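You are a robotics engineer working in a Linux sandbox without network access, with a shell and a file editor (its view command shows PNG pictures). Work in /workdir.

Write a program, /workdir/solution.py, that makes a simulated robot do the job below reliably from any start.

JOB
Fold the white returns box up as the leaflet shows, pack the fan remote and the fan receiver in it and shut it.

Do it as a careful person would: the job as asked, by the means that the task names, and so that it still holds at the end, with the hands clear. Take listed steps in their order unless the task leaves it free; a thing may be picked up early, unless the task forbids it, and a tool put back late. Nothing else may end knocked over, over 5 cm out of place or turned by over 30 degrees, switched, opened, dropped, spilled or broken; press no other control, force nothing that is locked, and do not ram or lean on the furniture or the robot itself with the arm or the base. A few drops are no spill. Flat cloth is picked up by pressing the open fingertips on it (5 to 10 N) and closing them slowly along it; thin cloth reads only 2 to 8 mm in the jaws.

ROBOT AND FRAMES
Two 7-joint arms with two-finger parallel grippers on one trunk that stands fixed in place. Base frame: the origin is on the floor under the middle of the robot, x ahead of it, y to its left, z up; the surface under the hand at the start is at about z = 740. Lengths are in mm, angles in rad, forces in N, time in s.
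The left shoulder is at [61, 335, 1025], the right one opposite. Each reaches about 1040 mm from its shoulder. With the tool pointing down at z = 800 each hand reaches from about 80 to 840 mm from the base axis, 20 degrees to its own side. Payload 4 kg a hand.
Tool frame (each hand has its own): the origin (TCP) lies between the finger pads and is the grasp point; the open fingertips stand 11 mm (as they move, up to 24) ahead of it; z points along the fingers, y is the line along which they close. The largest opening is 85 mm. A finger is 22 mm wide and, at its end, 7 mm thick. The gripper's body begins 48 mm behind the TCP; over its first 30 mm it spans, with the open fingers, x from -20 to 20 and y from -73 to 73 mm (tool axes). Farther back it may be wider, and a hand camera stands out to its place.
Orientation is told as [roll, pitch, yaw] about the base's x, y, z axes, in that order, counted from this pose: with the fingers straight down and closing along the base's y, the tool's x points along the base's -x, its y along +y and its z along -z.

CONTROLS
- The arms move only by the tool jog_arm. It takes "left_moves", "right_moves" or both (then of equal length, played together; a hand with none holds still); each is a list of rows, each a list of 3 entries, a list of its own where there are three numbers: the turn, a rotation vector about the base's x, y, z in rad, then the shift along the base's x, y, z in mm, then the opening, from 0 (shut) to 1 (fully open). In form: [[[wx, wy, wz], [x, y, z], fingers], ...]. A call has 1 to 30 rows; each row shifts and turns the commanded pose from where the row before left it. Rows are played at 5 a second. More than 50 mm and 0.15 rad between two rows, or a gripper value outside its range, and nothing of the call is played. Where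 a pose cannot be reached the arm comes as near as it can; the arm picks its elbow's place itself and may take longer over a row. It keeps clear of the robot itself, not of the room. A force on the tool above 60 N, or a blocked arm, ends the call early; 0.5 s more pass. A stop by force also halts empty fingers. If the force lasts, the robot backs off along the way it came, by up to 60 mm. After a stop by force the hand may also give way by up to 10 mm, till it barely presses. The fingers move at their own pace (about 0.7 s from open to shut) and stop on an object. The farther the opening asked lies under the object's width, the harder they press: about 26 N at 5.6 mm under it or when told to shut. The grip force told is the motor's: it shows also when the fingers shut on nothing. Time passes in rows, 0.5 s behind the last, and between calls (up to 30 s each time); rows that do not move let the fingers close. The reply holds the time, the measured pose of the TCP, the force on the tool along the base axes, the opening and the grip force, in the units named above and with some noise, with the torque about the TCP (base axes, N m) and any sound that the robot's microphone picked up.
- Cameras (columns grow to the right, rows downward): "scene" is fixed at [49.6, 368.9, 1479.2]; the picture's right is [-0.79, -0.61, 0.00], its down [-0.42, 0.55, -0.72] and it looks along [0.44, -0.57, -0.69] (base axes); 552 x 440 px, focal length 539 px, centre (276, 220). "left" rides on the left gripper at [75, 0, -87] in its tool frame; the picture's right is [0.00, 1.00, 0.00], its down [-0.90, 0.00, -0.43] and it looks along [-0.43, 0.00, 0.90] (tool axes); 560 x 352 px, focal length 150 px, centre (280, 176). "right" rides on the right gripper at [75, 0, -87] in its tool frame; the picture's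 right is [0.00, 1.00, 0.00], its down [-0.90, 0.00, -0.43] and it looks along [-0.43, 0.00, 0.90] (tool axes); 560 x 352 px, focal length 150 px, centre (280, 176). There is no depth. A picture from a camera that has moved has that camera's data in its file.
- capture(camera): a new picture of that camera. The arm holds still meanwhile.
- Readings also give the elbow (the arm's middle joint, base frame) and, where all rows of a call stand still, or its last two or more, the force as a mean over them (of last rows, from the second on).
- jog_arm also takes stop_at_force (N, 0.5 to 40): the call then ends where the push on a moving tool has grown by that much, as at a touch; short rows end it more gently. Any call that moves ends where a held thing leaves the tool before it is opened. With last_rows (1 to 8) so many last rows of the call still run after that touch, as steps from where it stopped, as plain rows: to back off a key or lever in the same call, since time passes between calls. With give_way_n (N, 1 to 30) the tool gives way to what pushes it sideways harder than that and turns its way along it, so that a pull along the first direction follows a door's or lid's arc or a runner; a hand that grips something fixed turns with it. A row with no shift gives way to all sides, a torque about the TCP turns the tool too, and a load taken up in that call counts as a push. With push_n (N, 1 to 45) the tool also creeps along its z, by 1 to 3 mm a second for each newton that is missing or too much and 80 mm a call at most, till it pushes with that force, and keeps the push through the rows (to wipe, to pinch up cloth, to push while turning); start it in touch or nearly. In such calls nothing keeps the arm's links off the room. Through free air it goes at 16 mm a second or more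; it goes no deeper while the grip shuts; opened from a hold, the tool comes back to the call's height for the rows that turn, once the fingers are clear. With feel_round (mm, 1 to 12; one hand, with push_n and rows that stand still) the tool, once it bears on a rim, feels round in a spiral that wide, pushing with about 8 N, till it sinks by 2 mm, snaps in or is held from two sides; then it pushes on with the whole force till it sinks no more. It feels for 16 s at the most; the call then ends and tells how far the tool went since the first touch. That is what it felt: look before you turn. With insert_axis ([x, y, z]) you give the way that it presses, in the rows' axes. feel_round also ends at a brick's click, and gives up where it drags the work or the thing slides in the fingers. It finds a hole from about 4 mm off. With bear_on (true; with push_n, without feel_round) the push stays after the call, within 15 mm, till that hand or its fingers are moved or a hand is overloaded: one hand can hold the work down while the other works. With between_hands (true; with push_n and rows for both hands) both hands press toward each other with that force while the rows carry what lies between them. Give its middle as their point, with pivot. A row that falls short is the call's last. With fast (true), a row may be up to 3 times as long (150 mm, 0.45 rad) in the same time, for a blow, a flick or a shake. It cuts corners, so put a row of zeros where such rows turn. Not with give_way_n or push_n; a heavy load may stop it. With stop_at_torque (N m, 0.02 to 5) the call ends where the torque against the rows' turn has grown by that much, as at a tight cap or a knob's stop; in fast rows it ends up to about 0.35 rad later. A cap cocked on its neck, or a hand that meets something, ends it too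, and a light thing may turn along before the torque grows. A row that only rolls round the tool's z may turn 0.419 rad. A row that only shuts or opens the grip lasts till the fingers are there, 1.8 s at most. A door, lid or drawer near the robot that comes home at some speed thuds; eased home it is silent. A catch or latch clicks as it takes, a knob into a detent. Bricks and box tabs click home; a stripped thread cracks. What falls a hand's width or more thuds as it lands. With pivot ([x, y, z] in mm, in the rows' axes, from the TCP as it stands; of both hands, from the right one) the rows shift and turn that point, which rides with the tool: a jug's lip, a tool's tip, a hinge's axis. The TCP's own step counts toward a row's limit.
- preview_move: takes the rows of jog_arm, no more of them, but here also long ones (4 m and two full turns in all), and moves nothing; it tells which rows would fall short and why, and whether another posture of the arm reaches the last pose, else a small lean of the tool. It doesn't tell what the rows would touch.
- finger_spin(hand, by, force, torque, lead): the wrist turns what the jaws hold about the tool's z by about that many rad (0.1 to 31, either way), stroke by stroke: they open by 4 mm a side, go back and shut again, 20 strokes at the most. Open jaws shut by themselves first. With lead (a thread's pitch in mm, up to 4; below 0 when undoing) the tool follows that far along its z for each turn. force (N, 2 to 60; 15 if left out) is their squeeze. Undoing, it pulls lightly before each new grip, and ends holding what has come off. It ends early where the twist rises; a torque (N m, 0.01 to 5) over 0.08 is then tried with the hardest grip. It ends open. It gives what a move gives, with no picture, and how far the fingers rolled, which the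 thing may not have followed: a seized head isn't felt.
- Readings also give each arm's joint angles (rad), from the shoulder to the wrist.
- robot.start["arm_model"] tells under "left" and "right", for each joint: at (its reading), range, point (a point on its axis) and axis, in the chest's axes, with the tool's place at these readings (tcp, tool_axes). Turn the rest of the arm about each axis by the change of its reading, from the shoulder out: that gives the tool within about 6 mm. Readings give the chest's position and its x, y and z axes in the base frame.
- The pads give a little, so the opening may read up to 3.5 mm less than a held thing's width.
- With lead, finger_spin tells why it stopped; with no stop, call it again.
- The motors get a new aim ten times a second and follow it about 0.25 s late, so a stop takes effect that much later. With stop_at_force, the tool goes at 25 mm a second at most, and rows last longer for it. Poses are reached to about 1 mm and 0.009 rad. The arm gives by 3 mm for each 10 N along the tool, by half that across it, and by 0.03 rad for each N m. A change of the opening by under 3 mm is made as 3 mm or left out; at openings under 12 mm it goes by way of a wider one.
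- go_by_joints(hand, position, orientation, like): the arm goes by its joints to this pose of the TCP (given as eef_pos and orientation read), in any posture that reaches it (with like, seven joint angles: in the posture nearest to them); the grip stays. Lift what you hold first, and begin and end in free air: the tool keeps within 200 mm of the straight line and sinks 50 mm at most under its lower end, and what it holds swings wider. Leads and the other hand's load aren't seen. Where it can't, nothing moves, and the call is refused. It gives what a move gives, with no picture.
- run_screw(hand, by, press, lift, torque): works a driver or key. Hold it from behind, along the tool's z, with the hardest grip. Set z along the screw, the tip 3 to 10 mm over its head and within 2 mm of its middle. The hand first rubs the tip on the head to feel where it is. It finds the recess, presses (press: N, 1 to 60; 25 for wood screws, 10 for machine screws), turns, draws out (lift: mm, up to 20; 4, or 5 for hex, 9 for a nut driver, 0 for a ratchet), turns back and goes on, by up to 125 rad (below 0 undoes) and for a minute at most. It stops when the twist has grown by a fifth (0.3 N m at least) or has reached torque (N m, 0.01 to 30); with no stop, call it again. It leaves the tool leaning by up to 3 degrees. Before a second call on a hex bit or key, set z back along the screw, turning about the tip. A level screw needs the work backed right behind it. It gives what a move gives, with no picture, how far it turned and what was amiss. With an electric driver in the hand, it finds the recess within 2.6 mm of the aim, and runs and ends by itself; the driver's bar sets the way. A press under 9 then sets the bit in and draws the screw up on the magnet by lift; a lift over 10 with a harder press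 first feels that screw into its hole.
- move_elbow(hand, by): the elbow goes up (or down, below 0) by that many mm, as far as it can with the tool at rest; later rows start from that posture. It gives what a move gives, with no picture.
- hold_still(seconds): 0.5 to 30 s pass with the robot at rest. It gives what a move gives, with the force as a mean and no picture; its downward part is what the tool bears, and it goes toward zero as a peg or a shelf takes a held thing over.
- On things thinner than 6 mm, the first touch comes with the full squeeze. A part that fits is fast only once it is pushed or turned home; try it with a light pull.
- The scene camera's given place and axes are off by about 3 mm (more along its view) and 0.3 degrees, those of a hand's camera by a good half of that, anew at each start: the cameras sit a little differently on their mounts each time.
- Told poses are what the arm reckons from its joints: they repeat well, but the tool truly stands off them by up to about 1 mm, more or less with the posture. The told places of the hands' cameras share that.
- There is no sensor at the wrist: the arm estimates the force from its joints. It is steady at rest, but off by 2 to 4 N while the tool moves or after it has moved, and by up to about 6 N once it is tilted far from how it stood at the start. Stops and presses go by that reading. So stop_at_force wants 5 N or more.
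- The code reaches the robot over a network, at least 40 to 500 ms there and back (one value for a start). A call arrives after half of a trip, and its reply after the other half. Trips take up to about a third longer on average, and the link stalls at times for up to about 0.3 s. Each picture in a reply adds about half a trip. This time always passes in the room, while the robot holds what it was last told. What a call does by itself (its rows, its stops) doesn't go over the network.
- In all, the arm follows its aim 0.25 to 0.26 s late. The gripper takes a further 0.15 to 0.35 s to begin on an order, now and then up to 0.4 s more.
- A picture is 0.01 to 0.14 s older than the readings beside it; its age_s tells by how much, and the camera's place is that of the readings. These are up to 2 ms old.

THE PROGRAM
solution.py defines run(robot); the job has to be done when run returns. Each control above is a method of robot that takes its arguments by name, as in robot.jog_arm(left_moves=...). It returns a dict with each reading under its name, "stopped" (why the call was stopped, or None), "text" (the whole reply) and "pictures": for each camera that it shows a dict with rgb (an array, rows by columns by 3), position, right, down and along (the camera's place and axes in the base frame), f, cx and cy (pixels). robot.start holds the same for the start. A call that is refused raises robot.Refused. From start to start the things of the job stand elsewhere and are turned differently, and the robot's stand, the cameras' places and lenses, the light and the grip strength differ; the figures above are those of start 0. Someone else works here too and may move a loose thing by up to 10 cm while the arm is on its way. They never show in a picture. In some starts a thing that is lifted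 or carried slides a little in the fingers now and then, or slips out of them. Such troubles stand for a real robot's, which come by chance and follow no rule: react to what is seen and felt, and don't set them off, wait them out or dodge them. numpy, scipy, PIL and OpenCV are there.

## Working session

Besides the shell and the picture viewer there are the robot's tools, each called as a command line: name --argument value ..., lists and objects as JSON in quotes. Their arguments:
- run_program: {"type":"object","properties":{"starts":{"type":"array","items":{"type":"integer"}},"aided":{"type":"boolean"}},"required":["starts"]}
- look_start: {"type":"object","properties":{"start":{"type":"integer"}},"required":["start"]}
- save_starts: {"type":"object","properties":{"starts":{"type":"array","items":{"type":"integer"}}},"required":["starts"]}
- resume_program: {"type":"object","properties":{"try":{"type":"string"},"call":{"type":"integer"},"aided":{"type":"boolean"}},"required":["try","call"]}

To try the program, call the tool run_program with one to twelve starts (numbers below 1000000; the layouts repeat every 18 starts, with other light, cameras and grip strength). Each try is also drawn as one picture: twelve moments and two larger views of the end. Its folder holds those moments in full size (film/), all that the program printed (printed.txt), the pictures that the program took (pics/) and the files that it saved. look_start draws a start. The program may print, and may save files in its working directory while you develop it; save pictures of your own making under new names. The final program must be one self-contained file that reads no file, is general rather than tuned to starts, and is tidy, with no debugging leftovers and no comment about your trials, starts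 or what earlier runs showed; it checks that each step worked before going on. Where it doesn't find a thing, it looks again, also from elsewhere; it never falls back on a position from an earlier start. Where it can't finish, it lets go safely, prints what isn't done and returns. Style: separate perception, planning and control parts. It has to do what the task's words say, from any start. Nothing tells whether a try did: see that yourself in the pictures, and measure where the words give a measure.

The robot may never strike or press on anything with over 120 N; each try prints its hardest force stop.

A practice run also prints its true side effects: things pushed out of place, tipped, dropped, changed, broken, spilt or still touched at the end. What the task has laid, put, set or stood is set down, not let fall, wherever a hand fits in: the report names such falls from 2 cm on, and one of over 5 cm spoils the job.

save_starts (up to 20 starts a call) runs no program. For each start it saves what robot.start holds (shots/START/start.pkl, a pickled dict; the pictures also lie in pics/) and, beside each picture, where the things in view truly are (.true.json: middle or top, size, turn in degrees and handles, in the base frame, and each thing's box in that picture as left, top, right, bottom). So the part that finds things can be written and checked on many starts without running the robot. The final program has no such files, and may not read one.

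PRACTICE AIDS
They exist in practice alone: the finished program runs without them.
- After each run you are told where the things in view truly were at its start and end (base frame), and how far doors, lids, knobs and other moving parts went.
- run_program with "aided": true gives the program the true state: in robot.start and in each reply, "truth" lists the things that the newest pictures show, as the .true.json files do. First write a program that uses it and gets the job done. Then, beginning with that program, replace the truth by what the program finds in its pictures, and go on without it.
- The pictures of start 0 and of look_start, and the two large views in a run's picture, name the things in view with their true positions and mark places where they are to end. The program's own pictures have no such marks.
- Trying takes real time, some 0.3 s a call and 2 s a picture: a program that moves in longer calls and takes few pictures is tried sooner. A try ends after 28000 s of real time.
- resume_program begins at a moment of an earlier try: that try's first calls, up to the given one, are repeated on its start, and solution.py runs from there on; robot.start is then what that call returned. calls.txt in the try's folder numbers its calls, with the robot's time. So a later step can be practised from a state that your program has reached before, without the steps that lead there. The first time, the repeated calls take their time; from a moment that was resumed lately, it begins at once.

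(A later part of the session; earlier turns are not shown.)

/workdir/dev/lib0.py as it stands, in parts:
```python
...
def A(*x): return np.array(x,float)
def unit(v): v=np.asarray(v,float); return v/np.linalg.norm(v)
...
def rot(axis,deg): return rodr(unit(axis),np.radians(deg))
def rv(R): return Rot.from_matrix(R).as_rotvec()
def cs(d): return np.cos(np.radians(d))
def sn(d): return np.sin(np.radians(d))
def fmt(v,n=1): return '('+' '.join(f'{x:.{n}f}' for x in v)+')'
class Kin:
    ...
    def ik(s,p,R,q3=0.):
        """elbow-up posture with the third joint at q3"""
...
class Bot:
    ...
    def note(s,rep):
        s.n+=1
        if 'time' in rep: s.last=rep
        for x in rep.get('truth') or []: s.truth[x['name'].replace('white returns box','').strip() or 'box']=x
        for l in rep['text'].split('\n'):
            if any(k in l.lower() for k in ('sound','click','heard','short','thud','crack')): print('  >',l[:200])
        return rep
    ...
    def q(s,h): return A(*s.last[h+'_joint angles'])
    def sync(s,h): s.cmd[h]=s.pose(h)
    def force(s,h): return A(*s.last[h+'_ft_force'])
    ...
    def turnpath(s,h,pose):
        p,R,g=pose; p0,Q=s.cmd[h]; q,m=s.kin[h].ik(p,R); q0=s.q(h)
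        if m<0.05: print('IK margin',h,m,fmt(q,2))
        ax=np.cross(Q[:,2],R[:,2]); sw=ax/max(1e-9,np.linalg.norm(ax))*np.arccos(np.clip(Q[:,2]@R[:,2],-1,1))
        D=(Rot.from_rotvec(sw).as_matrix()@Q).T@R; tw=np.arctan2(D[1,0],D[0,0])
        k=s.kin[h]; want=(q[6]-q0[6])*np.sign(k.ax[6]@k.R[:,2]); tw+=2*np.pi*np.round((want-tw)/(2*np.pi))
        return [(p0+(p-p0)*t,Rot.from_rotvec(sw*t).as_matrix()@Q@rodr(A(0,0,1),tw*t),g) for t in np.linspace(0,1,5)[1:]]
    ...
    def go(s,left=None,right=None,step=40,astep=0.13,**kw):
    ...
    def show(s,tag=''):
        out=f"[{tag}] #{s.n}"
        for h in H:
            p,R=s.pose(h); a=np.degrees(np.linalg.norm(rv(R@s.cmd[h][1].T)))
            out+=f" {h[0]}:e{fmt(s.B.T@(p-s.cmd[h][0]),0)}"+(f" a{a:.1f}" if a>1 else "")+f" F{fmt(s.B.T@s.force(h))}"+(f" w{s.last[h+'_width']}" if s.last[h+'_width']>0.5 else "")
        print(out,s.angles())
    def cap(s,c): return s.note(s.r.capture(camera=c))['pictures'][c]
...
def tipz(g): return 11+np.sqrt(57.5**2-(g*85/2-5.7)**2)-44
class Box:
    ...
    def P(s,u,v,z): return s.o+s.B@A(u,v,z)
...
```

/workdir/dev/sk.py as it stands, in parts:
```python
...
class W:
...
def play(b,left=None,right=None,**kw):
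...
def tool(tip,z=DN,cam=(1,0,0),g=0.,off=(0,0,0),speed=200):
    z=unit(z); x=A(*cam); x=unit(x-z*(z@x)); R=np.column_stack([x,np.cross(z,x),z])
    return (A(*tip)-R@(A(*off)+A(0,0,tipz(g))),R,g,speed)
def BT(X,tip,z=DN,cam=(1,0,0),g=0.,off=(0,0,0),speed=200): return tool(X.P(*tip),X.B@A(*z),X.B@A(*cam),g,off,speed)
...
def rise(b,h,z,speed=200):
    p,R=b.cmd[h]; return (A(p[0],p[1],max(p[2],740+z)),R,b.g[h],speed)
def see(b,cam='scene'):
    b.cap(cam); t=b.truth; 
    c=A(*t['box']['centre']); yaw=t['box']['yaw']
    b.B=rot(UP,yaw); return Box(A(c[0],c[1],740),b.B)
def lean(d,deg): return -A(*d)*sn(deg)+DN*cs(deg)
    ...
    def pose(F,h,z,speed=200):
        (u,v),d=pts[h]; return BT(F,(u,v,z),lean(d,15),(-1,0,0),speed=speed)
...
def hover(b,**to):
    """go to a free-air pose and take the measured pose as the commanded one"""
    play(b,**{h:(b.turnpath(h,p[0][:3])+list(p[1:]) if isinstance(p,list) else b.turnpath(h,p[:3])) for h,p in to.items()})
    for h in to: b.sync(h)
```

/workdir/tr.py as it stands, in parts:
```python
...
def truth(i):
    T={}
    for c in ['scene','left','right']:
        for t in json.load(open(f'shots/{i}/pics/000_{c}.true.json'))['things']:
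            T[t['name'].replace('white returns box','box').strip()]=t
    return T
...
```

```bash
cd /workdir && cat dev/e3.py | head -40; cat runs/007_start13/printed.txt | cut -c1-200 | head -30; cat runs/010_start16/printed.txt | cut -c1-200 | head -30; sed -n '/^def run/,$p' runs/010_start16/solution.py
```

```text
def run(robot):
    b=Bot(robot); b.cap('scene'); X=Box(*boxframe(b))
    F=lambda u,z,v=0,t=0: X.T((u,v,z),(-np.sin(np.radians(t)),0,-np.cos(np.radians(t))),off=(-11,0,0))
    b.go(right=[F(146,30),F(146,-1)],step=8); b.show('down')
    pre=8
    b.go(right=F(140-pre,-1),step=3); b.show(f'in{pre}')
    for a,t,pre in ((10,5,8),(20,20,6),(30,30,4),(45,30,4),(60,30,4)):
        r=np.radians(a); b.go(right=F(86.5+53.3*np.cos(r)-pre,53*np.sin(r)-pre*0.3-2,t=t),step=3,astep=0.05);  b.cap('scene'); b.show(f'arc{a}')
    for a in (60,90,110,130,150):
        arc=lambda a: F(86.5+40*np.cos(np.radians(a))+1.5*np.sin(np.radians(a)),1.5+40*np.sin(np.radians(a))-1.5*np.cos(np.radians(a)),t=10)
        b.go(right=[arc(x) for x in range(40,a+1,10)],step=8); b.cap('scene'); b.show(f'push{a}')
        b.go(right=[arc(x) for x in range(a,30,-10)]+[F(150,20,t=10)],step=15); b.cap('scene'); b.show('released')
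        b.go(right=F(150,5,t=10))
    b.note(robot.hold_still(seconds=15)); b.cap('scene'); b.show('later')
[hold] #3 l:e(-0.2 0.7 16.8) F(3.2 -9.5 25.4) r:e(0.5 -0.4 0.3) F(1.3 0.9 2.0) {}
[down] #4 l:e(-0.2 0.8 16.8) F(3.2 -9.2 25.3) r:e(0.4 0.2 0.7) F(-0.3 0.8 2.5) {}
[in10] #5 l:e(-2.9 0.9 16.8) F(0.6 -7.2 24.1) r:e(8.4 0.1 0.6) F(13.0 1.4 10.1) {}
[arc [433.0, -180.0, 741.0]] #7 l:e(-4.4 1.7 16.7) F(-1.8 -5.4 24.6) r:e(6.7 0.7 -2.1) F(9.7 2.0 -1.0) {'right side': 12.9}
[arc20] #9 l:e(-4.5 1.8 16.7) F(-1.8 -5.3 24.5) r:e(6.7 1.1 -2.0) a1.0 F(10.2 0.9 -2.1) {'right side': 18.0}
[arc30] #11 l:e(-4.6 1.8 16.7) F(-1.7 -5.2 24.4) r:e(0.4 -0.3 0.1) F(0.8 -0.2 -1.3) {'right side': 2.8}
[arc40] #13 l:e(-4.6 1.8 16.7) F(-1.8 -5.3 24.5) r:e(0.8 0.3 0.5) F(0.2 -0.3 -3.8) {'right side': 2.8}
[arc50] #15 l:e(-4.6 1.8 16.7) F(-1.7 -5.2 24.5) r:e(0.8 -0.7 0.1) F(0.7 -0.7 -2.9) {'right side': 2.8}
[push100] #17 l:e(-4.6 1.9 16.7) F(-1.8 -5.2 24.4) r:e(0.6 -0.1 -0.2) F(0.8 -0.1 0.5) {'right side': 2.8}
[released] #19 l:e(-4.6 1.9 16.7) F(-1.7 -5.1 24.5) r:e(0.5 0.1 0.8) F(-0.9 -0.2 -0.6) {'right side': 2.8}
[push88] #21 l:e(-4.5 1.9 16.7) F(-1.6 -5.0 24.4) r:e(0.8 0.4 0.4) F(2.3 -0.1 0.6) {'right side': 2.8}
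[released] #23 l:e(-4.5 1.9 16.7) F(-1.6 -5.1 24.3) r:e(-0.1 0.7 0.6) F(-0.3 0.8 0.7) {'right side': 2.8}
[push75] #25 l:e(-4.4 2.0 16.7) F(-1.7 -5.0 24.7) r:e(-0.1 0.5 0.3) F(1.8 -2.1 -0.1) {'right side': 2.8}
[released] #27 l:e(-4.4 2.0 16.7) F(-1.7 -4.6 24.4) r:e(0.3 -0.0 0.5) F(-1.2 0.2 -0.9) {'right side': 2.8}
[push62] #29 l:e(-4.4 2.1 16.7) F(-1.8 -4.5 24.1) r:e(-0.2 0.5 0.1) F(0.7 0.9 0.1) {'right side': 2.8}
[released] #31 l:e(-4.4 2.1 16.7) F(-1.8 -4.8 24.5) r:e(0.7 0.3 0.9) F(-1.1 -0.2 -2.3) {'right side': 2.8}
[push50] #33 l:e(-4.3 2.1 16.7) F(-1.5 -4.6 24.4) r:e(0.3 0.8 -0.3) F(0.6 -0.4 -1.5) {'right side': 2.8}
[released] #35 l:e(-4.3 2.1 16.7) F(-1.8 -4.6 24.6) r:e(0.5 0.1 -0.3) F(-1.5 0.9 -0.6) {'right side': 2.8}
[later] #37 l:e(-4.1 2.2 16.8) F(-1.4 -4.4 24.4) r:e(0.5 0.0 -0.3) F(-1.0 1.4 -0.9) {'right side': 2.8}
[-0.569, 0.614, -0.946, 1.489, 0.508, 1.297, 2.714] [0.291, 0.4, -0.398, 1.372, 0.154, 1.401, 2.452]
[0.695, 0.862, -0.171, 0.979, 0.026, 1.489, -0.543] [0.63, 0.335, -0.428, 1.962, 0.18, 0.883, 1.71]
[hold] #4 l:e(-1 -1 17) F(7.9 -4.7 28.2) r:e(0 -0 -0) F(0.7 -2.2 -0.5) 
[in11] #6 l:e(-6 0 17) a1.4 F(-1.2 -1.7 23.8) r:e(7 0 1) F(13.8 0.7 3.6) 
[arc [425.0, -79.0, 741.0]] #8 l:e(-7 1 17) a1.5 F(-2.9 -0.9 23.1) r:e(-0 -0 0) F(0.8 0.1 -0.9) RS=2.9
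[released] #10 l:e(-5 1 17) a1.1 F(1.4 -2.0 25.1) r:e(0 0 1) F(0.9 -0.0 -0.5) RS=2.9
[in11] #12 l:e(-7 1 17) a1.5 F(-2.6 -2.2 23.4) r:e(5 -0 1) F(10.6 -0.5 -0.3) RS=2.8
[arc10] #14 l:e(-8 1 17) a1.5 F(-2.7 -2.3 23.5) r:e(3 -0 0) F(6.6 -0.1 -0.5) RS=7.8
[arc20] #16 l:e(-8 1 17) a1.5 F(-2.6 -2.2 23.4) r:e(1 -0 -0) F(2.1 -0.0 -2.3) RS=17.5
[arc30] #18 l:e(-8 1 17) a1.5 F(-2.6 -2.0 23.8) r:e(0 -0 0) F(2.0 0.4 -3.0) RS=27.8
[arc45] #20 l:e(-8 1 17) a1.5 F(-2.7 -2.0 23.6) r:e(1 -0 0) F(2.5 0.6 -2.9) RS=42.7
[arc60] #22 l:e(-8 1 17) a1.5 F(-2.8 -1.9 23.5) r:e(1 0 0) F(3.1 -1.2 -2.9) RS=56.5
[push60] #24 l:e(-8 1 17) a1.4 F(-2.6 -2.2 23.4) r:e(0 1 0) F(3.0 0.1 -2.0) RS=54.0
[released] #26 l:e(-8 1 17) a1.4 F(-2.6 -2.2 23.5) r:e(0 1 0) F(0.2 1.1 -0.5) RS=27.2
[push90] #28 l:e(-8 1 17) a1.5 F(-3.7 -2.0 22.8) r:e(4 0 11) F(8.2 4.7 25.1) RS=78.2
[released] #30 l:e(-8 1 17) a1.4 F(-3.2 -2.0 23.5) r:e(0 1 0) F(-1.4 1.9 1.0) RS=29.2
[push110] #32 l:e(-8 1 17) a1.5 F(-3.4 -1.8 23.1) r:e(1 1 2) F(1.9 1.2 1.2) RS=98.7
[released] #34 l:e(-8 1 17) a1.4 F(-3.3 -2.1 23.3) r:e(0 1 0) F(-1.3 0.8 0.4) RS=48.5
[push130] #36 l:e(-8 1 17) a1.4 F(-3.2 -2.0 23.4) r:e(0 1 2) F(0.3 0.7 2.8) RS=120.3
[released] #38 l:e(-8 1 17) a1.4 F(-3.2 -1.8 23.4) r:e(0 2 1) F(-1.7 0.8 -1.1) RS=60.6
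[push150] #40 l:e(-8 1 17) a1.5 F(-3.4 -1.9 23.2) r:e(1 2 4) F(2.3 0.2 9.9) RBE=-5.5 RFE=-5.6 RS=137.9
[released] #42 l:e(-8 1 17) a1.4 F(-3.1 -2.0 23.4) r:e(-0 2 1) F(-1.6 -0.2 0.7) RBE=-0.8 RFE=-0.7 RS=70.6
[later] #44 l:e(-8 1 17) a1.4 F(-2.7 -1.8 23.5) r:e(0 2 1) F(-1.3 -0.5 0.3) RBE=-0.7 RFE=-0.7 RS=70.6
def run(robot):
    b=Bot(robot); X=Box(*boxframe(b)); print(b.last['left_joint angles'],b.last['right_joint angles'])
    zl=(sn(12),0,-cs(12))
    hold=lambda z,u=-30: X.T((u,0,z),zl,(-1,0,0),off=(11,0,0))
    F=lambda u,z,v=0,t=0: X.T((u,v,z),(-np.sin(np.radians(t)),0,-np.cos(np.radians(t))),off=(-11,0,0))
    b.travel(right=F(150,150))
    b.travel(left=hold(150))
    print(b.last['left_joint angles'],b.last['right_joint angles'])
    b.go(left=hold(12),right=F(146,10))
    b.go(left=hold(-15),step=5); b.show('hold')
    pre=11
    for k in range(2):
        b.go(right=[F(146,25),F(146,-1)],left=hold(-15),step=5)
        b.go(right=F(140-pre,-1),left=hold(-15,-27),step=3); b.show(f'in{pre}')
        if k==0:
            b.go(right=[F(86.5+53.3*np.cos(r)-pre,53*np.sin(r)) for r in np.radians([5,10,15,20,23])],step=3); b.cap('scene'); b.show(f'arc {b.truth["box"]["centre"]}')
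            b.go(right=F(150,25),left=hold(-15));b.cap('scene'); b.show(f'released')
    for a,t,pre in ((10,5,9),(20,20,7),(30,30,6),(45,30,5),(60,30,4)):
        r=np.radians(a); b.go(right=F(86.5+53.3*np.cos(r)-pre,53*np.sin(r)-pre*0.3-2,t=t),step=3,astep=0.05);  b.cap('scene'); b.show(f'arc{a}')
    for a in (60,90,110,130,150):
        arc=lambda a: F(86.5+40*np.cos(np.radians(a))+1.5*np.sin(np.radians(a)),1.5+40*np.sin(np.radians(a))-1.5*np.cos(np.radians(a)),t=35)
        b.go(right=[arc(x) for x in range(40,a+1,10)],step=8); b.cap('scene'); b.show(f'push{a}')
        b.go(right=[arc(x) for x in range(a,30,-10)]+[F(150,20,t=35)],step=15); b.cap('scene'); b.show('released')
    b.note(robot.hold_still(seconds=15)); b.cap('scene'); b.show('later')
```

```bash
cd /workdir && cat > dev/e7.py <<'EOF'
def pry(b,h,X,su,v,L,pre,steps,speed,zt=-1):
    F=lambda s,z,speed,t=4,dv=0: BT(X,(su*(86.5+s),v+dv,z),lean((su,0,0),t),(0,1,0),g=1.,off=(0,su*42.5,0),speed=speed)
    hover(b,**{h:[F(L+7,70,200),F(L+7,10,200)]}); 
    play(b,**{h:[F(L+6,zt,40),F(L-pre,zt,30)]}); b.show('pre')
    for a,t,p in steps:
        r=play(b,**{h:[F(L*cs(a)-p,L*sn(a)+zt,speed,t)]}); 
        if not r.get('truth'): see(b)
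        b.show(f'up{a}')
    play(b,**{h:[F(L+8,L*sn(a),100),F(L+8,70,200)]}); X=see(b); b.show('rel'); print(X.o)
    return X
def run(robot):
    b=Bot(robot); X=see(b)
    X=pry(b,'right',X,1,30,53.3,11,[(4,4,11),(9,8,11),(15,14,10),(22,20,9),(30,25,7),(45,25,5)],15)
    X=pry(b,'right',X,-1,110,52,9,[(4,4,9),(9,8,9),(15,14,9),(22,20,9),(30,25,7),(45,25,5)],15)
EOF
cat dev/lib0.py dev/sk.py dev/e7.py > solution.py
```

```text
(no output)
```

resume_program --try "runs/012_start16" --call 12 --aided true

```text
start 16: the program ran to its end; ended at 64 s after 21 calls; force stops 0; side effects: returns box is still touched; picture: runs/014_start16/film.png
truly, at the start (base frame, mm): white returns box middle [421.0, -76.0, 741.0], turned 164.0 degrees; fan remote middle [515.0, 131.0, 748.0], turned -104.0 degrees; white returns box inside top [421.0, -77.0, 743.0], turned 164.0 degrees; fan receiver middle [423.0, 253.0, 749.0], turned 15.0 degrees; white returns box left side middle [530.0, -108.0, 741.0], turned to -0.0 degrees (shut 90.0, open 0.0); white returns box back wall middle [392.0, -175.0, 741.0], turned to -0.0 degrees (shut 90.0, open 0.0); white returns box front wall middle [450.0, 23.0, 741.0], turned to -0.0 degrees (shut 90.0, open 0.0); white returns box left back ear middle [501.0, -206.0, 741.0], turned to 0.0 degrees (shut 90.0, open 0.0); white returns box left front ear middle [559.0, -9.0, 741.0], turned to -0.0 degrees (shut 90.0, open 0.0); white returns box wall top middle [459.0, 52.0, 741.0], turned to -0.0 degrees (shut 90.0, open 0.0); white returns box right side middle [313.0, -44.0, 741.0], turned to -0.0 degrees (shut 90.0, open 0.0); white returns box inner wall middle [467.0, 80.0, 741.0], turned to -0.0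 degrees (shut 90.0, open 0.0); white returns box right back ear middle [284.0, -142.0, 741.0], turned to 0.0 degrees (shut 90.0, open 0.0); white returns box right front ear middle [342.0, 54.0, 741.0], turned to -0.0 degrees (shut 90.0, open 0.0); white returns box lid middle [365.0, -269.0, 741.0], turned to -0.0 degrees (shut 90.0, open 0.0); white returns box left lid wing middle [462.0, -301.0, 741.0], turned to 0.0 degrees (shut 90.0, open 0.0)
truly, at the end (base frame, mm): white returns box middle [444.0, 11.0, 741.0], turned 176.0 degrees; fan remote middle [571.0, 300.0, 748.0], turned -90.0 degrees; white returns box inside top [444.0, 10.0, 743.0], turned 176.0 degrees; fan receiver middle [419.0, 299.0, 749.0], turned 90.0 degrees; white returns box front wall middle [452.0, 114.0, 742.0], turned to 0.0 degrees (shut 90.0, open 0.0); white returns box left back ear middle [548.0, -99.0, 750.0], turned to 9.8 degrees (shut 90.0, open 0.0); white returns box wall top middle [454.0, 144.0, 742.0], turned to 0.2 degrees (shut 90.0, open 0.0); white returns box inner wall middle [456.0, 173.0, 742.0], turned to 0.0 degrees (shut 90.0, open 0.0); white returns box right side middle [331.0, 20.0, 742.0], turned to 0.0 degrees (shut 90.0, open 0.0); white returns box left side middle [557.0, 3.0, 745.0], turned to 6.7 degrees (shut 90.0, open 0.0); white returns box right front ear middle [339.0, 122.0, 742.0], turned to 0.1 degrees (shut 90.0, open 0.0); white returns box left lid wing middle [531.0, -200.0, 742.0], turned to 0.0 degrees (shut 90.0, open 0.0); white returns box left front ear middle [564.0, 105.0, 745.0], turned to 0.1 degrees (shut 90.0, open 0.0); white returns box back wall middle [436.0, -92.0, 741.0], turned to 0.0 degrees (shut 90.0, open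 0.0); white returns box lid middle [429.0, -189.0, 742.0], turned to -0.0 degrees (shut 90.0, open 0.0); white returns box right back ear middle [324.0, -82.0, 742.0], turned to 0.0 degrees (shut 90.0, open 0.0)
truly, parts that move: white returns box left side turns from 90 (shut) to 0 (open) degrees: -0 at the start, -0 to 24.4 on the way, 6.7 at the end; white returns box back wall turns from 90 (shut) to 0 (open) degrees: -0 at the start, -0 to -0 on the way, 0 at the end; white returns box front wall turns from 90 (shut) to 0 (open) degrees: -0 at the start, -0 to -0 on the way, 0 at the end; white returns box left back ear turns from 90 (shut) to 0 (open) degrees: 0 at the start, 0 to 30.7 on the way, 9.8 at the end; white returns box left front ear turns from 90 (shut) to 0 (open) degrees: -0 at the start, -0 to 0.1 on the way, 0.1 at the end; white returns box wall top turns from 90 (shut) to 0 (open) degrees: -0 at the start, -0 to 0.2 on the way, 0.2 at the end; white returns box right side turns from 90 (shut) to 0 (open) degrees: -0 at the start, -0 to 12.3 on the way, 0 at the end; white returns box inner wall turns from 90 (shut) to 0 (open) degrees: -0 at the start, -0 to -0 on the way, 0 at the end
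[pre] #3 l:e(-2 -0 0) F(4.8 -3.9 35.4) r:e(7 0 0) a1.1 F(11.4 0.9 1.5) w85.6 
[up4] #4 l:e(-3 -0 0) F(3.4 -3.5 35.7) r:e(5 1 -1) F(8.1 1.6 -1.0) w85.6 RS=2.4
[up9] #5 l:e(-3 0 0) F(3.5 -3.6 35.5) r:e(5 1 -1) a1.1 F(8.3 1.8 -2.6) w85.6 RS=7.5
[up15] #6 l:e(-3 0 0) F(3.2 -3.7 36.0) r:e(4 1 -2) F(6.0 1.3 -1.9) w85.2 RS=12.3
[up22] #7 l:e(-3 0 0) F(3.2 -3.8 35.7) r:e(-0 0 1) F(0.6 0.9 0.3) w85.2 
[up30] #8 l:e(-3 0 0) F(3.0 -3.7 35.5) r:e(-0 1 0) F(-0.7 1.4 0.0) w85.2 
[up45] #9 l:e(-3 0 0) F(3.0 -3.6 35.7) r:e(-1 -0 1) F(-0.8 1.1 -0.3) w85.2 
[rel] #11 l:e(-4 0 0) F(3.0 -3.6 35.5) r:e(-0 0 1) F(-0.1 1.0 -0.7) w85.2 
[445.  12. 740.]
[pre] #13 l:e(-3 0 0) F(3.1 -3.6 36.0) r:e(-6 1 2) F(-7.2 0.2 -1.0) w85.6 LS=1.1
[up4] #14 l:e(-3 1 0) F(3.3 -3.5 36.0) r:e(-5 1 1) F(-7.2 0.6 -1.2) w85.6 LS=4.3
[up9] #15 l:e(-3 1 0) F(3.3 -3.6 36.2) r:e(-5 1 2) F(-5.7 -0.1 -0.9) w85.6 LBE=6.0 LS=6.7
[up15] #16 l:e(-3 1 0) F(3.4 -3.7 36.2) r:e(-4 0 2) F(-6.1 -0.1 -2.1) w85.6 LBE=10.9 LS=9.7
[up22] #17 l:e(-3 1 0) F(3.3 -3.2 35.6) r:e(-4 0 2) F(-5.8 -1.1 -1.0) w85.2 LBE=16.5 LS=12.7
[up30] #18 l:e(-3 1 0) F(3.4 -3.2 35.8) r:e(-3 -1 2) F(-4.7 -1.7 -1.4) w85.6 LBE=26.1 LS=14.2
[up45] #19 l:e(-3 1 0) F(3.5 -3.1 35.9) r:e(-2 -2 2) F(-5.2 -2.6 -2.0) w85.2 LBE=30.7 LS=24.4
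[rel] #21 l:e(-3 1 0) F(3.3 -3.0 35.7) r:e(0 -1 2) F(0.9 -0.1 -0.3) w85.2 LBE=9.8 LS=6.7
[444.  11. 740.]
```

```bash
cd /workdir && cat > dev/e8.py <<'EOF'
def run(robot):
    b=Bot(robot); X=see(b); b.B=np.eye(3)
    def sh(t):
        p,R=b.pose('right'); print(t,fmt(p-b.cmd['right'][0]),fmt(np.degrees(rv(R@b.cmd['right'][1].T))),fmt(b.force('right')),round(b.last['time'],1))
    play(b,left=rise(b,'left',300)); sh('0')
    T=lambda x,y,z,sp=200,t=0,g=0: tool((x,y,740+z),lean((1,0,0),t),(0,-1,0),g,speed=sp)
    play(b,right=b.turnpath('right',T(300,-150,150)[:3])); sh('turn')
    b.note(robot.hold_still(seconds=1)); sh('wait')
    play(b,right=T(300,-150,40)); sh('down')
    b.note(robot.hold_still(seconds=1)); sh('wait')
    play(b,right=T(300,-150,30,30)); sh('slow down')
    play(b,right=T(300,-150,40,30)); sh('slow up')
    play(b,right=T(560,-150,40)); sh('far')
    b.note(robot.hold_still(seconds=1)); sh('wait')
    play(b,right=T(560,-150,30,30)); sh('slow down')
    play(b,right=T(560,-150,40,30)); sh('slow up')
    play(b,right=T(420,-150,10)); sh('mid')
    play(b,right=T(420,-150,0,30)); sh('touch')
    play(b,right=T(420,-150,20,30)); sh('off')
    play(b,right=T(420,-150,-5,30)); sh('press')
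    play(b,right=T(420,-150,-5,30)); sh('press')
    play(b,right=T(420,-150,20,30)); sh('off')
    print(b.last['text'][:1500])
EOF
cat dev/lib0.py dev/sk.py dev/e8.py > solution.py
```

```text
(no output)
```

run_program --starts '[16]' --aided true

```text
start 16: the program ran to its end; ended at 29 s after 19 calls; force stops 0; side effects: none; picture: runs/015_start16/film.png
truly, at the start (base frame, mm): white returns box middle [421.0, -76.0, 741.0], turned 164.0 degrees; fan remote middle [515.0, 131.0, 748.0], turned -104.0 degrees; white returns box inside top [421.0, -77.0, 743.0], turned 164.0 degrees; fan receiver middle [423.0, 253.0, 749.0], turned 15.0 degrees; white returns box left side middle [530.0, -108.0, 741.0], turned to -0.0 degrees (shut 90.0, open 0.0); white returns box back wall middle [392.0, -175.0, 741.0], turned to -0.0 degrees (shut 90.0, open 0.0); white returns box front wall middle [450.0, 23.0, 741.0], turned to -0.0 degrees (shut 90.0, open 0.0); white returns box left back ear middle [501.0, -206.0, 741.0], turned to 0.0 degrees (shut 90.0, open 0.0); white returns box left front ear middle [559.0, -9.0, 741.0], turned to -0.0 degrees (shut 90.0, open 0.0); white returns box wall top middle [459.0, 52.0, 741.0], turned to -0.0 degrees (shut 90.0, open 0.0); white returns box right side middle [313.0, -44.0, 741.0], turned to -0.0 degrees (shut 90.0, open 0.0); white returns box inner wall middle [467.0, 80.0, 741.0], turned to -0.0 degrees (shut 90.0, open 0.0); white returns box right back ear middle [284.0, -142.0, 741.0], turned to 0.0 degrees (shut 90.0, open 0.0); white returns box right front ear middle [342.0, 54.0, 741.0], turned to -0.0 degrees (shut 90.0, open 0.0); white returns box lid middle [365.0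, -269.0, 741.0], turned to -0.0 degrees (shut 90.0, open 0.0); white returns box left lid wing middle [462.0, -301.0, 741.0], turned to 0.0 degrees (shut 90.0, open 0.0)
truly, at the end (base frame, mm): white returns box middle [421.0, -76.0, 742.0], turned 164.0 degrees; fan remote middle [515.0, 131.0, 748.0], turned -104.0 degrees; white returns box inside top [421.0, -77.0, 743.0], turned 164.0 degrees; fan receiver middle [423.0, 253.0, 749.0], turned 15.0 degrees; white returns box back wall middle [392.0, -175.0, 742.0], turned to 0.0 degrees (shut 90.0, open 0.0); white returns box left back ear middle [501.0, -206.0, 742.0], turned to 0.0 degrees (shut 90.0, open 0.0); white returns box left side middle [530.0, -108.0, 742.0], turned to 0.0 degrees (shut 90.0, open 0.0); white returns box lid middle [365.0, -269.0, 742.0], turned to -0.0 degrees (shut 90.0, open 0.0); white returns box right back ear middle [284.0, -142.0, 742.0], turned to 0.0 degrees (shut 90.0, open 0.0); white returns box right side middle [313.0, -44.0, 742.0], turned to 0.0 degrees (shut 90.0, open 0.0); white returns box left lid wing middle [462.0, -301.0, 742.0], turned to 0.0 degrees (shut 90.0, open 0.0); white returns box front wall middle [451.0, 23.0, 742.0], turned to -0.0 degrees (shut 90.0, open 0.0); white returns box right lid wing middle [266.0, -243.0, 742.0], turned to -0.0 degrees (shut 90.0, open 0.0); white returns box left front ear middle [559.0, -9.0, 742.0], turned to -0.0 degrees (shut 90.0, open 0.0); white returns box wall top middle [459.0, 52.0, 742.0], turned to -0.0 degrees (shut 90.0, open 0.0); white returns box right front ear middle [342.0, 54.0, 742.0], turned to -0.0 degrees (shut 90.0, open 0.0)
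truly, parts that move: white returns box left side turns from 90 (shut) to 0 (open) degrees: -0 at the start, -0 to -0 on the way, 0 at the end; white returns box back wall turns from 90 (shut) to 0 (open) degrees: -0 at the start, -0 to -0 on the way, 0 at the end; white returns box front wall turns from 90 (shut) to 0 (open) degrees: -0 at the start, -0 to -0 on the way, -0 at the end; white returns box left back ear turns from 90 (shut) to 0 (open) degrees: 0 at the start, 0 to 0 on the way, 0 at the end; white returns box left front ear turns from 90 (shut) to 0 (open) degrees: -0 at the start, -0 to -0 on the way, -0 at the end; white returns box wall top turns from 90 (shut) to 0 (open) degrees: -0 at the start, -0 to -0 on the way, -0 at the end; white returns box right side turns from 90 (shut) to 0 (open) degrees: -0 at the start, -0 to -0 on the way, 0 at the end; white returns box inner wall turns from 90 (shut) to 0 (open) degrees: -0 at the start, -0 to -0 on the way, -0 at the end
0 (0.0 0.0 0.0) (0.0 0.0 0.0) (-0.3 -0.5 -0.3) 1.1
turn (0.2 1.1 0.3) (0.1 -0.1 -0.1) (0.1 1.0 0.4) 9.4
wait (0.3 1.0 0.2) (0.1 0.0 0.1) (0.3 1.1 0.4) 11.0
down (0.2 1.1 0.2) (0.0 0.0 0.1) (0.5 1.2 -1.1) 12.2
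wait (0.2 1.0 0.7) (0.1 0.0 0.1) (0.3 1.1 -1.0) 13.8
slow down (-0.2 1.8 0.7) (0.1 0.0 0.0) (-0.1 -0.6 -0.1) 14.9
slow up (0.7 1.9 0.6) (0.1 -0.1 0.1) (-1.9 0.0 0.9) 15.9
far (-0.1 1.3 0.5) (0.1 0.1 0.1) (-0.3 -0.9 0.1) 18.0
wait (-0.4 1.6 0.9) (0.1 0.0 0.1) (-0.4 -0.9 0.2) 19.6
slow down (-0.1 1.7 0.8) (0.1 0.0 0.1) (0.5 -0.3 1.2) 20.6
slow up (-0.4 1.5 0.8) (0.1 0.0 0.1) (-0.4 0.3 -0.9) 21.5
mid (-0.8 1.3 1.0) (0.1 -0.1 0.1) (0.7 0.2 -0.8) 23.1
touch (0.0 1.9 2.8) (0.1 -0.1 0.1) (-0.1 0.4 4.9) 24.0
off (-0.6 1.9 0.2) (0.1 0.0 0.1) (-1.1 0.4 -0.8) 25.4
press (0.1 1.6 7.7) (0.1 -0.1 0.1) (-4.1 -2.6 16.6) 27.0
press (0.2 1.7 7.6) (0.1 -0.1 0.1) (-4.2 -2.5 16.7) 27.8
off (-1.0 1.3 0.6) (0.1 0.0 0.1) (0.2 0.6 -1.5) 29.4
time: 29.4
left_eef_pos: [530.7, 334.2, 1039.7]
left_orientation: [0.0, -0.002, 0.0]
left_ft_force: [0.0, -1.8, 1.0]
left_ft_torque: [0.32, 0.0, -0.06]
left_width: 85.2
left_gripper_force: 0.0
left_joint angles: [-0.567, 0.567, -0.972, 1.354, 0.463, 1.454, 2.763]
left_elbow: [242.0, 456.1, 1382.9]
right_eef_pos: [419.0, -148.7, 784.8]
right_orientation: [0.0, -0.002, 1.573]
right_ft_force: [0.2, 0.6, -1.5]
right_ft_torque: [-0.12, 0.04, -0.25]
right_width: 0.0
right_gripper_force: 24.5
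right_joint angles: [0.632, 0.627, 0.237, 2.004, -0.272, 0.539, -1.772]
right_elbow: [262.9, -188.1, 1365.0]
right joints allow a turn about the tool's z of: [2.094, -6.283]
chest position: [0.0, 0.0, 1024.7]
chest axes: [[1.0, 0.0, 0.0], [0.0, 1.0, 0.0], [0.0, 0.0, 1.0]]
```

```bash
cd /workdir && cat > dev/e7.py <<'EOF'
def pry(b,h,X,su,v,L,pre,steps,speed,zt=-2.5):
    F=lambda s,z,speed,t=4,dv=0: BT(X,(su*(86.5+s),v+dv,z),lean((su,0,0),t),(0,1,0),g=1.,off=(0,su*42.5,0),speed=speed)
    hover(b,**{h:[F(L+7,70,200),F(L+7,10,200)]}); 
    play(b,**{h:[F(L+6,zt,40),F(L-pre,zt,30)]}); b.show('pre')
    for a,t,p in steps:
        r=play(b,**{h:[F((L-p)*cs(a),(L-p)*sn(a),speed,t)]}); 
        b.show(f'up{a}')
    play(b,**{h:[F(L+8,L*sn(a)-10,100),F(L+8,70,200)]}); X=see(b); b.show('rel'); print(X.o)
    return X
def run(robot):
    b=Bot(robot); X=see(b)
    X=pry(b,'right',X,1,30,53.3,13,[(8,4,14),(18,4,15),(28,4,15),(38,4,15),(48,4,14)],15)
    X=pry(b,'right',X,-1,30,53.3,16,[(8,4,17),(18,4,18),(28,4,18),(38,4,18),(48,4,16)],15)
EOF
cat dev/lib0.py dev/sk.py dev/e7.py > solution.py
```

```text
(no output)
```

resume_program --try "runs/012_start16" --call 12 --aided true

```text
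start 16: the program ran to its end; ended at 60 s after 19 calls; force stops 0; side effects: returns box is still touched; picture: runs/016_start16/film.png
truly, at the start (base frame, mm): white returns box middle [421.0, -76.0, 741.0], turned 164.0 degrees; fan remote middle [515.0, 131.0, 748.0], turned -104.0 degrees; white returns box inside top [421.0, -77.0, 743.0], turned 164.0 degrees; fan receiver middle [423.0, 253.0, 749.0], turned 15.0 degrees; white returns box left side middle [530.0, -108.0, 741.0], turned to -0.0 degrees (shut 90.0, open 0.0); white returns box back wall middle [392.0, -175.0, 741.0], turned to -0.0 degrees (shut 90.0, open 0.0); white returns box front wall middle [450.0, 23.0, 741.0], turned to -0.0 degrees (shut 90.0, open 0.0); white returns box left back ear middle [501.0, -206.0, 741.0], turned to 0.0 degrees (shut 90.0, open 0.0); white returns box left front ear middle [559.0, -9.0, 741.0], turned to -0.0 degrees (shut 90.0, open 0.0); white returns box wall top middle [459.0, 52.0, 741.0], turned to -0.0 degrees (shut 90.0, open 0.0); white returns box right side middle [313.0, -44.0, 741.0], turned to -0.0 degrees (shut 90.0, open 0.0); white returns box inner wall middle [467.0, 80.0, 741.0], turned to -0.0 degrees (shut 90.0, open 0.0); white returns box right back ear middle [284.0, -142.0, 741.0], turned to 0.0 degrees (shut 90.0, open 0.0); white returns box right front ear middle [342.0, 54.0, 741.0], turned to -0.0 degrees (shut 90.0, open 0.0); white returns box lid middle [365.0, -269.0, 741.0], turned to -0.0 degrees (shut 90.0, open 0.0); white returns box left lid wing middle [462.0, -301.0, 741.0], turned to 0.0 degrees (shut 90.0, open 0.0)
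truly, at the end (base frame, mm): white returns box middle [443.0, 12.0, 741.0], turned 175.0 degrees; fan remote middle [571.0, 300.0, 748.0], turned -90.0 degrees; white returns box inside top [443.0, 10.0, 743.0], turned 175.0 degrees; fan receiver middle [419.0, 299.0, 749.0], turned 90.0 degrees; white returns box front wall middle [452.0, 115.0, 742.0], turned to 0.0 degrees (shut 90.0, open 0.0); white returns box left side middle [555.0, 3.0, 749.0], turned to 15.3 degrees (shut 90.0, open 0.0); white returns box wall top middle [454.0, 145.0, 742.0], turned to 0.2 degrees (shut 90.0, open 0.0); white returns box left back ear middle [546.0, -99.0, 749.0], turned to 0.1 degrees (shut 90.0, open 0.0); white returns box inner wall middle [457.0, 174.0, 742.0], turned to 0.0 degrees (shut 90.0, open 0.0); white returns box right side middle [331.0, 21.0, 747.0], turned to 11.5 degrees (shut 90.0, open 0.0); white returns box right front ear middle [340.0, 123.0, 747.0], turned to 0.0 degrees (shut 90.0, open 0.0); white returns box left front ear middle [563.0, 105.0, 749.0], turned to 0.1 degrees (shut 90.0, open 0.0); white returns box back wall middle [435.0, -91.0, 742.0], turned to 0.0 degrees (shut 90.0, open 0.0); white returns box right back ear middle [323.0, -81.0, 747.0], turned to 0.0 degrees (shut 90.0, open 0.0); white returns box left lid wing middle [528.0, -200.0, 742.0], turned to 0.0 degrees (shut 90.0, open 0.0); white returns box lid middle [427.0, -189.0, 742.0], turned to -0.0 degrees (shut 90.0, open 0.0)
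truly, parts that move: white returns box left side turns from 90 (shut) to 0 (open) degrees: -0 at the start, -0 to 40.3 on the way, 15.3 at the end; white returns box back wall turns from 90 (shut) to 0 (open) degrees: -0 at the start, -0 to -0 on the way, 0 at the end; white returns box front wall turns from 90 (shut) to 0 (open) degrees: -0 at the start, -0 to -0 on the way, 0 at the end; white returns box left back ear turns from 90 (shut) to 0 (open) degrees: 0 at the start, 0 to 0.1 on the way, 0.1 at the end; white returns box left front ear turns from 90 (shut) to 0 (open) degrees: -0 at the start, -0 to 0.1 on the way, 0.1 at the end; white returns box wall top turns from 90 (shut) to 0 (open) degrees: -0 at the start, -0 to 0.2 on the way, 0.2 at the end; white returns box right side turns from 90 (shut) to 0 (open) degrees: -0 at the start, -0 to 34.5 on the way, 11.5 at the end; white returns box inner wall turns from 90 (shut) to 0 (open) degrees: -0 at the start, -0 to -0 on the way, 0 at the end
[pre] #3 l:e(-0 0 0) F(6.7 -5.3 36.2) r:e(17 -1 0) a2.6 F(24.8 -0.1 5.2) w85.6 
[up8] #4 l:e(-5 -0 0) F(2.1 -3.7 33.6) r:e(6 2 -2) F(9.8 2.6 -1.2) w85.6 RS=4.7
[up18] #5 l:e(-5 -0 0) F(2.1 -3.8 33.6) r:e(7 2 -2) F(10.4 2.2 -1.7) w85.6 RS=11.4
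[up28] #6 l:e(-5 -0 0) F(1.9 -3.8 33.6) r:e(8 2 -2) a1.2 F(12.7 3.3 -1.6) w85.6 RS=18.4
[up38] #7 l:e(-5 -0 0) F(1.7 -3.5 33.4) r:e(8 2 -1) a1.3 F(14.7 3.7 3.4) w85.6 RS=26.3
[up48] #8 l:e(-5 -0 0) F(1.7 -3.7 33.5) r:e(8 2 -1) a1.5 F(12.9 3.6 3.2) w85.6 RS=34.5
[rel] #10 l:e(-5 0 0) F(1.9 -3.6 33.9) r:e(0 0 1) F(-1.1 0.5 -0.4) w85.2 RS=11.5
[448.  12. 740.]
[pre] #12 l:e(-3 0 0) F(4.4 -4.2 34.9) r:e(-10 3 3) a1.2 F(-14.8 1.3 -0.8) w85.6 LS=1.0 RS=11.5
[up8] #13 l:e(-3 0 0) F(4.5 -3.7 35.7) r:e(-10 4 2) a1.4 F(-15.5 0.7 -1.7) w85.6 LS=8.8 RS=11.5
[up18] #14 l:e(-3 0 0) F(4.7 -3.7 35.8) r:e(-10 4 2) a1.4 F(-16.2 1.8 0.8) w85.6 LS=15.7 RS=11.5
[up28] #15 l:e(-3 0 0) F(4.8 -3.6 35.8) r:e(-10 4 4) a1.5 F(-14.6 1.7 2.8) w85.6 LS=23.8 RS=11.5
[up38] #16 l:e(-2 0 0) F(4.8 -3.7 35.7) r:e(-10 4 4) a1.6 F(-12.9 2.1 4.0) w85.6 LS=31.4 RS=11.5
[up48] #17 l:e(-2 0 0) F(4.8 -3.7 35.7) r:e(-8 4 5) a1.5 F(-10.9 2.3 5.0) w85.6 LS=40.3 RS=11.5
[rel] #19 l:e(-2 0 0) F(4.8 -3.2 35.2) r:e(1 0 0) F(-1.6 -0.3 -2.1) w85.2 LS=15.3 RS=11.5
[443.  12. 740.]
```

```bash
cd /workdir
cat > dev/sk.py <<'EOF'
UP=A(0,0,1); DN=A(0,0,-1)
CAM={'left':(0,-1,0),'right':(0,1,0)}
def play(b,left=None,right=None,**kw):
    Wp={h:w for h,w in (('left',left),('right',right)) if w is not None}
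    Wp={h:([w] if isinstance(w,tuple) else w) for h,w in Wp.items()}
    out={h:[] for h in Wp}; cur={h:b.cmd[h]+(b.g[h],) for h in Wp}
    for i in range(max(map(len,Wp.values()))):
        n=1; seg={}
        for h in Wp:
            w=Wp[h][min(i,len(Wp[h])-1)]; sp=w[3] if len(w)>3 else 200
            r=rv(w[1]@cur[h][1].T); d=w[0]-cur[h][0]
            n=max(n,int(np.ceil(np.linalg.norm(d)*5/sp-1e-6)),int(np.ceil(np.linalg.norm(r)/0.145))); seg[h]=(r,d,cur[h],w[2]); cur[h]=w[:3]
        for h,(r,d,c,g) in seg.items():
            out[h]+=[(c[0]+d*k/n,Rot.from_rotvec(r*k/n).as_matrix()@c[1],g) for k in range(1,n+1)]
    return b.go(step=49.9,astep=0.1499,**out,**kw)
def tool(tip,z=DN,cam=(1,0,0),g=0.,off=(0,0,0),speed=200):
    z=unit(z); x=A(*cam); x=unit(x-z*(z@x)); R=np.column_stack([x,np.cross(z,x),z])
    return (A(*tip)-R@(A(*off)+A(0,0,tipz(g))),R,g,speed)
def BT(X,tip,z=DN,cam=(1,0,0),g=0.,off=(0,0,0),speed=200): return tool(X.P(*tip),X.B@A(*z),X.B@A(*cam),g,off,speed)
def up(pose,dz,speed=200): return (pose[0]+UP*dz,pose[1],pose[2],speed)
def rise(b,h,z,speed=200):
    p,R=b.cmd[h]; return (A(p[0],p[1],max(p[2],740+z)),R,b.g[h],speed)
def see(b):
    if 'box' not in b.truth: b.cap('scene')
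    t=b.truth; c=A(*t['box']['centre']); yaw=t['box']['yaw']
    ps=[x for k,x in t.items() if k in ('front wall','back wall') and 'pivot' in x]
    b.B=rot(UP,yaw); return Box(A(c[0],c[1],740),b.B)
def lean(d,deg): return -A(*d)*sn(deg)+DN*cs(deg)
def wait(b,s): b.note(b.r.hold_still(seconds=s))
def hover(b,**to):
    """go to a free-air pose and take the measured pose as the commanded one"""
    play(b,**{h:(b.turnpath(h,p[0][:3])+list(p[1:]) if isinstance(p,list) else b.turnpath(h,p[:3])) for h,p in to.items()})
    for h in to: b.sync(h)
def move_item(b,h,c,yaw,width,to,toyaw):
    best=max((b.kin[h].ik(*tool((c[0],c[1],745),cam=(cs(a),sn(a),0),g=.8)[:2])[1].clip(-9,.4)+b.kin[h].ik(*tool((to[0],to[1],745),cam=(cs(e),sn(e),0),g=.8)[:2])[1].clip(-9,.4)-abs((a-e+180)%360-180)/900,a,e) for a in (yaw,yaw+180) for e in (toyaw,toyaw+180))
    _,a,e=best; g=(width-8)/85; go=(width+24)/85
    at=tool((c[0],c[1],745),cam=(cs(a),sn(a),0),g=g); end=tool((to[0],to[1],745),cam=(cs(e),sn(e),0),g=g)
    G=lambda p,g:(p[0],p[1],g,p[3])
    play(b,**{h:b.turnpath(h,G(up(at,60),go)[:3])+[G(up(at,0,120),go),at,at,at]}); b.show('grip')
    play(b,**{h:[up(at,25,80)]})
    play(b,**{h:b.turnpath(h,up(end,25)[:3])+[up(end,0,60),G(end,go),G(end,go),G(up(end,120),go)]})
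def drag(b,X,Y):
    pts={'left':(0,-100),'right':(0,170)}
    def pose(F,h,z,speed=200): return BT(F,pts[h]+(z,),lean(CAM[h],10),CAM[h],speed=speed)
    hover(b,**{h:[pose(X,h,120),pose(X,h,20)] for h in H})
    r=rv(Y.B@X.B.T); c0=X.P(0,50,0); c1=Y.P(0,50,0); Fs=[]
    for t in np.linspace(0,1,7)[1:]:
        B=Rot.from_rotvec(r*t).as_matrix()@X.B; Fs.append(Box(c0+(c1-c0)*t-B@A(0,50,0),B))
    play(b,**{h:[pose(X,h,-2,50)]+[pose(F,h,-2,100) for F in Fs]+[pose(Y,h,-2)] for h in H}); b.show('dragged')
    play(b,**{h:[pose(Y,h,20,80),pose(Y,h,100)] for h in H})
def hold_pose(X,h,u,v,z,speed=200,tilt=20): return BT(X,(u,v,z),lean(CAM[h],tilt),CAM[h],speed=speed)
def hold(b,h,X,u,v,depth=20,**k):
    hover(b,**{h:[hold_pose(X,h,u,v,90,**k),hold_pose(X,h,u,v,18,**k)]})
    play(b,**{h:hold_pose(X,h,u,v,7-depth,50,**k)}); b.show('hold')
def unhold(b,h,z=120):
    p,R=b.cmd[h]; play(b,**{h:[(p+UP*30,R,b.g[h],80),(p+UP*z,R,b.g[h],200)]}); b.sync(h)
def side_fold(b,h,X,su,hinge,v,L,amax,secs,pre=15):
    F=lambda s,z,speed,t=4: BT(X,(su*(hinge+s),v,z),lean((su,0,0),t),CAM[h],g=1.,off=(0,su*42.5*CAM[h][1],0),speed=speed)
    hover(b,**{h:[F(L+7,80,200),F(L+7,10,200)]})
    play(b,**{h:[F(L+6,-1,40),F(L-pre,-1,30)]+[F((L-pre-1)*cs(a),(L-pre-1)*sn(a),16) for a in (10,22,35,48)]}); b.show('pried')
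    p=[F(L+5,22,60),F(L+5,1,80),F(L-4,1,40)]+[F(L*cs(a)-3,L*sn(a)-10,50) for a in (25,40,55,70)]
    r=L-11
    arc=lambda a,speed: F(r*cs(a)+1.5*sn(a),1.5+r*sn(a)-1.5*cs(a),speed)
    p+=[arc(a,70) for a in np.linspace(88,amax,4)]
    play(b,**{h:p}); b.show('folded')
    if secs: wait(b,secs)
    play(b,**{h:[arc(a,90) for a in np.linspace(amax,90,4)[1:]]+[F(30,r,90),F(30,80,200)]}); b.show('released')
def ear_fold(b,h,X,su,sv,side,amax=175,r=42,secs=0):
    hinge=A(su*(86.5+44/np.tan(np.radians(side))),sv*73.2,0)
    def F(a,z=36,speed=110):
        d=A(-su*sn(a),sv*cs(a),0); m=A(-su*cs(a),-sv*sn(a),0)
        return BT(X,hinge+d*r-m*(1.5+10*abs(m[0])+11*abs(m[1]))+UP*z,DN,CAM[h],speed=speed)
    play(b,**{h:b.turnpath(h,F(-25,85)[:3])+[F(-25,speed=200)]+[F(a) for a in np.linspace(0,amax,8)]+[F(amax)]}); b.show('ear')
    if secs: wait(b,secs)
    play(b,**{h:[F(a) for a in np.linspace(amax,70,5)[1:]]+[F(70,85,200)]}); b.show('released')
def T(b,t0): print('t',b.last['time'],round(time.time()-t0),b.truth['box']['centre'],b.truth['box']['yaw'],b.truth['box'].get('tilt'))
import time
EOF
cat > dev/e9.py <<'EOF'
def run(robot):
    b=Bot(robot); X=see(b); t0=time.time()
    its=sorted([(b.truth[k],w) for k,w in (('fan remote',45),('fan receiver',50))],key=lambda t:-t[0]['centre'][1])
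    xs=[420,570] if its[0][0]['centre'][0]<its[1][0]['centre'][0] else [570,420]
    for (t,w),x in zip(its,xs): move_item(b,'left',t['centre'],t['yaw']+90,w,(x,290),0)
    X=see(b); drag(b,X,Box(A(440,-20,740),rot(UP,180))); X=see(b); T(b,t0)
    hold(b,'left',X,0,-35)
    for su,s in ((1,8),(-1,20)):
        side_fold(b,'right',X,su,86.5,25,53.3,140,s); X=see(b); T(b,t0)
    for su,k,s in ((-1,'left side',0),(1,'right side',2)): ear_fold(b,'right',X,su,1,b.truth[k]['now'],secs=s)
    T(b,t0)
    unhold(b,'left'); play(b,left=hold_pose(X,'left',0,-150,120)); X=see(b)
    hold(b,'right',X,0,35)
    for su,k,s in ((-1,'left side',0),(1,'right side',0)): ear_fold(b,'left',X,su,-1,b.truth[k]['now'],secs=s)
    print(fmt(b.q('left'),2),fmt(b.q('right'),2)); T(b,t0)
EOF
cat dev/lib0.py dev/sk.py dev/e9.py > solution.py
```

```text
(no output)
```

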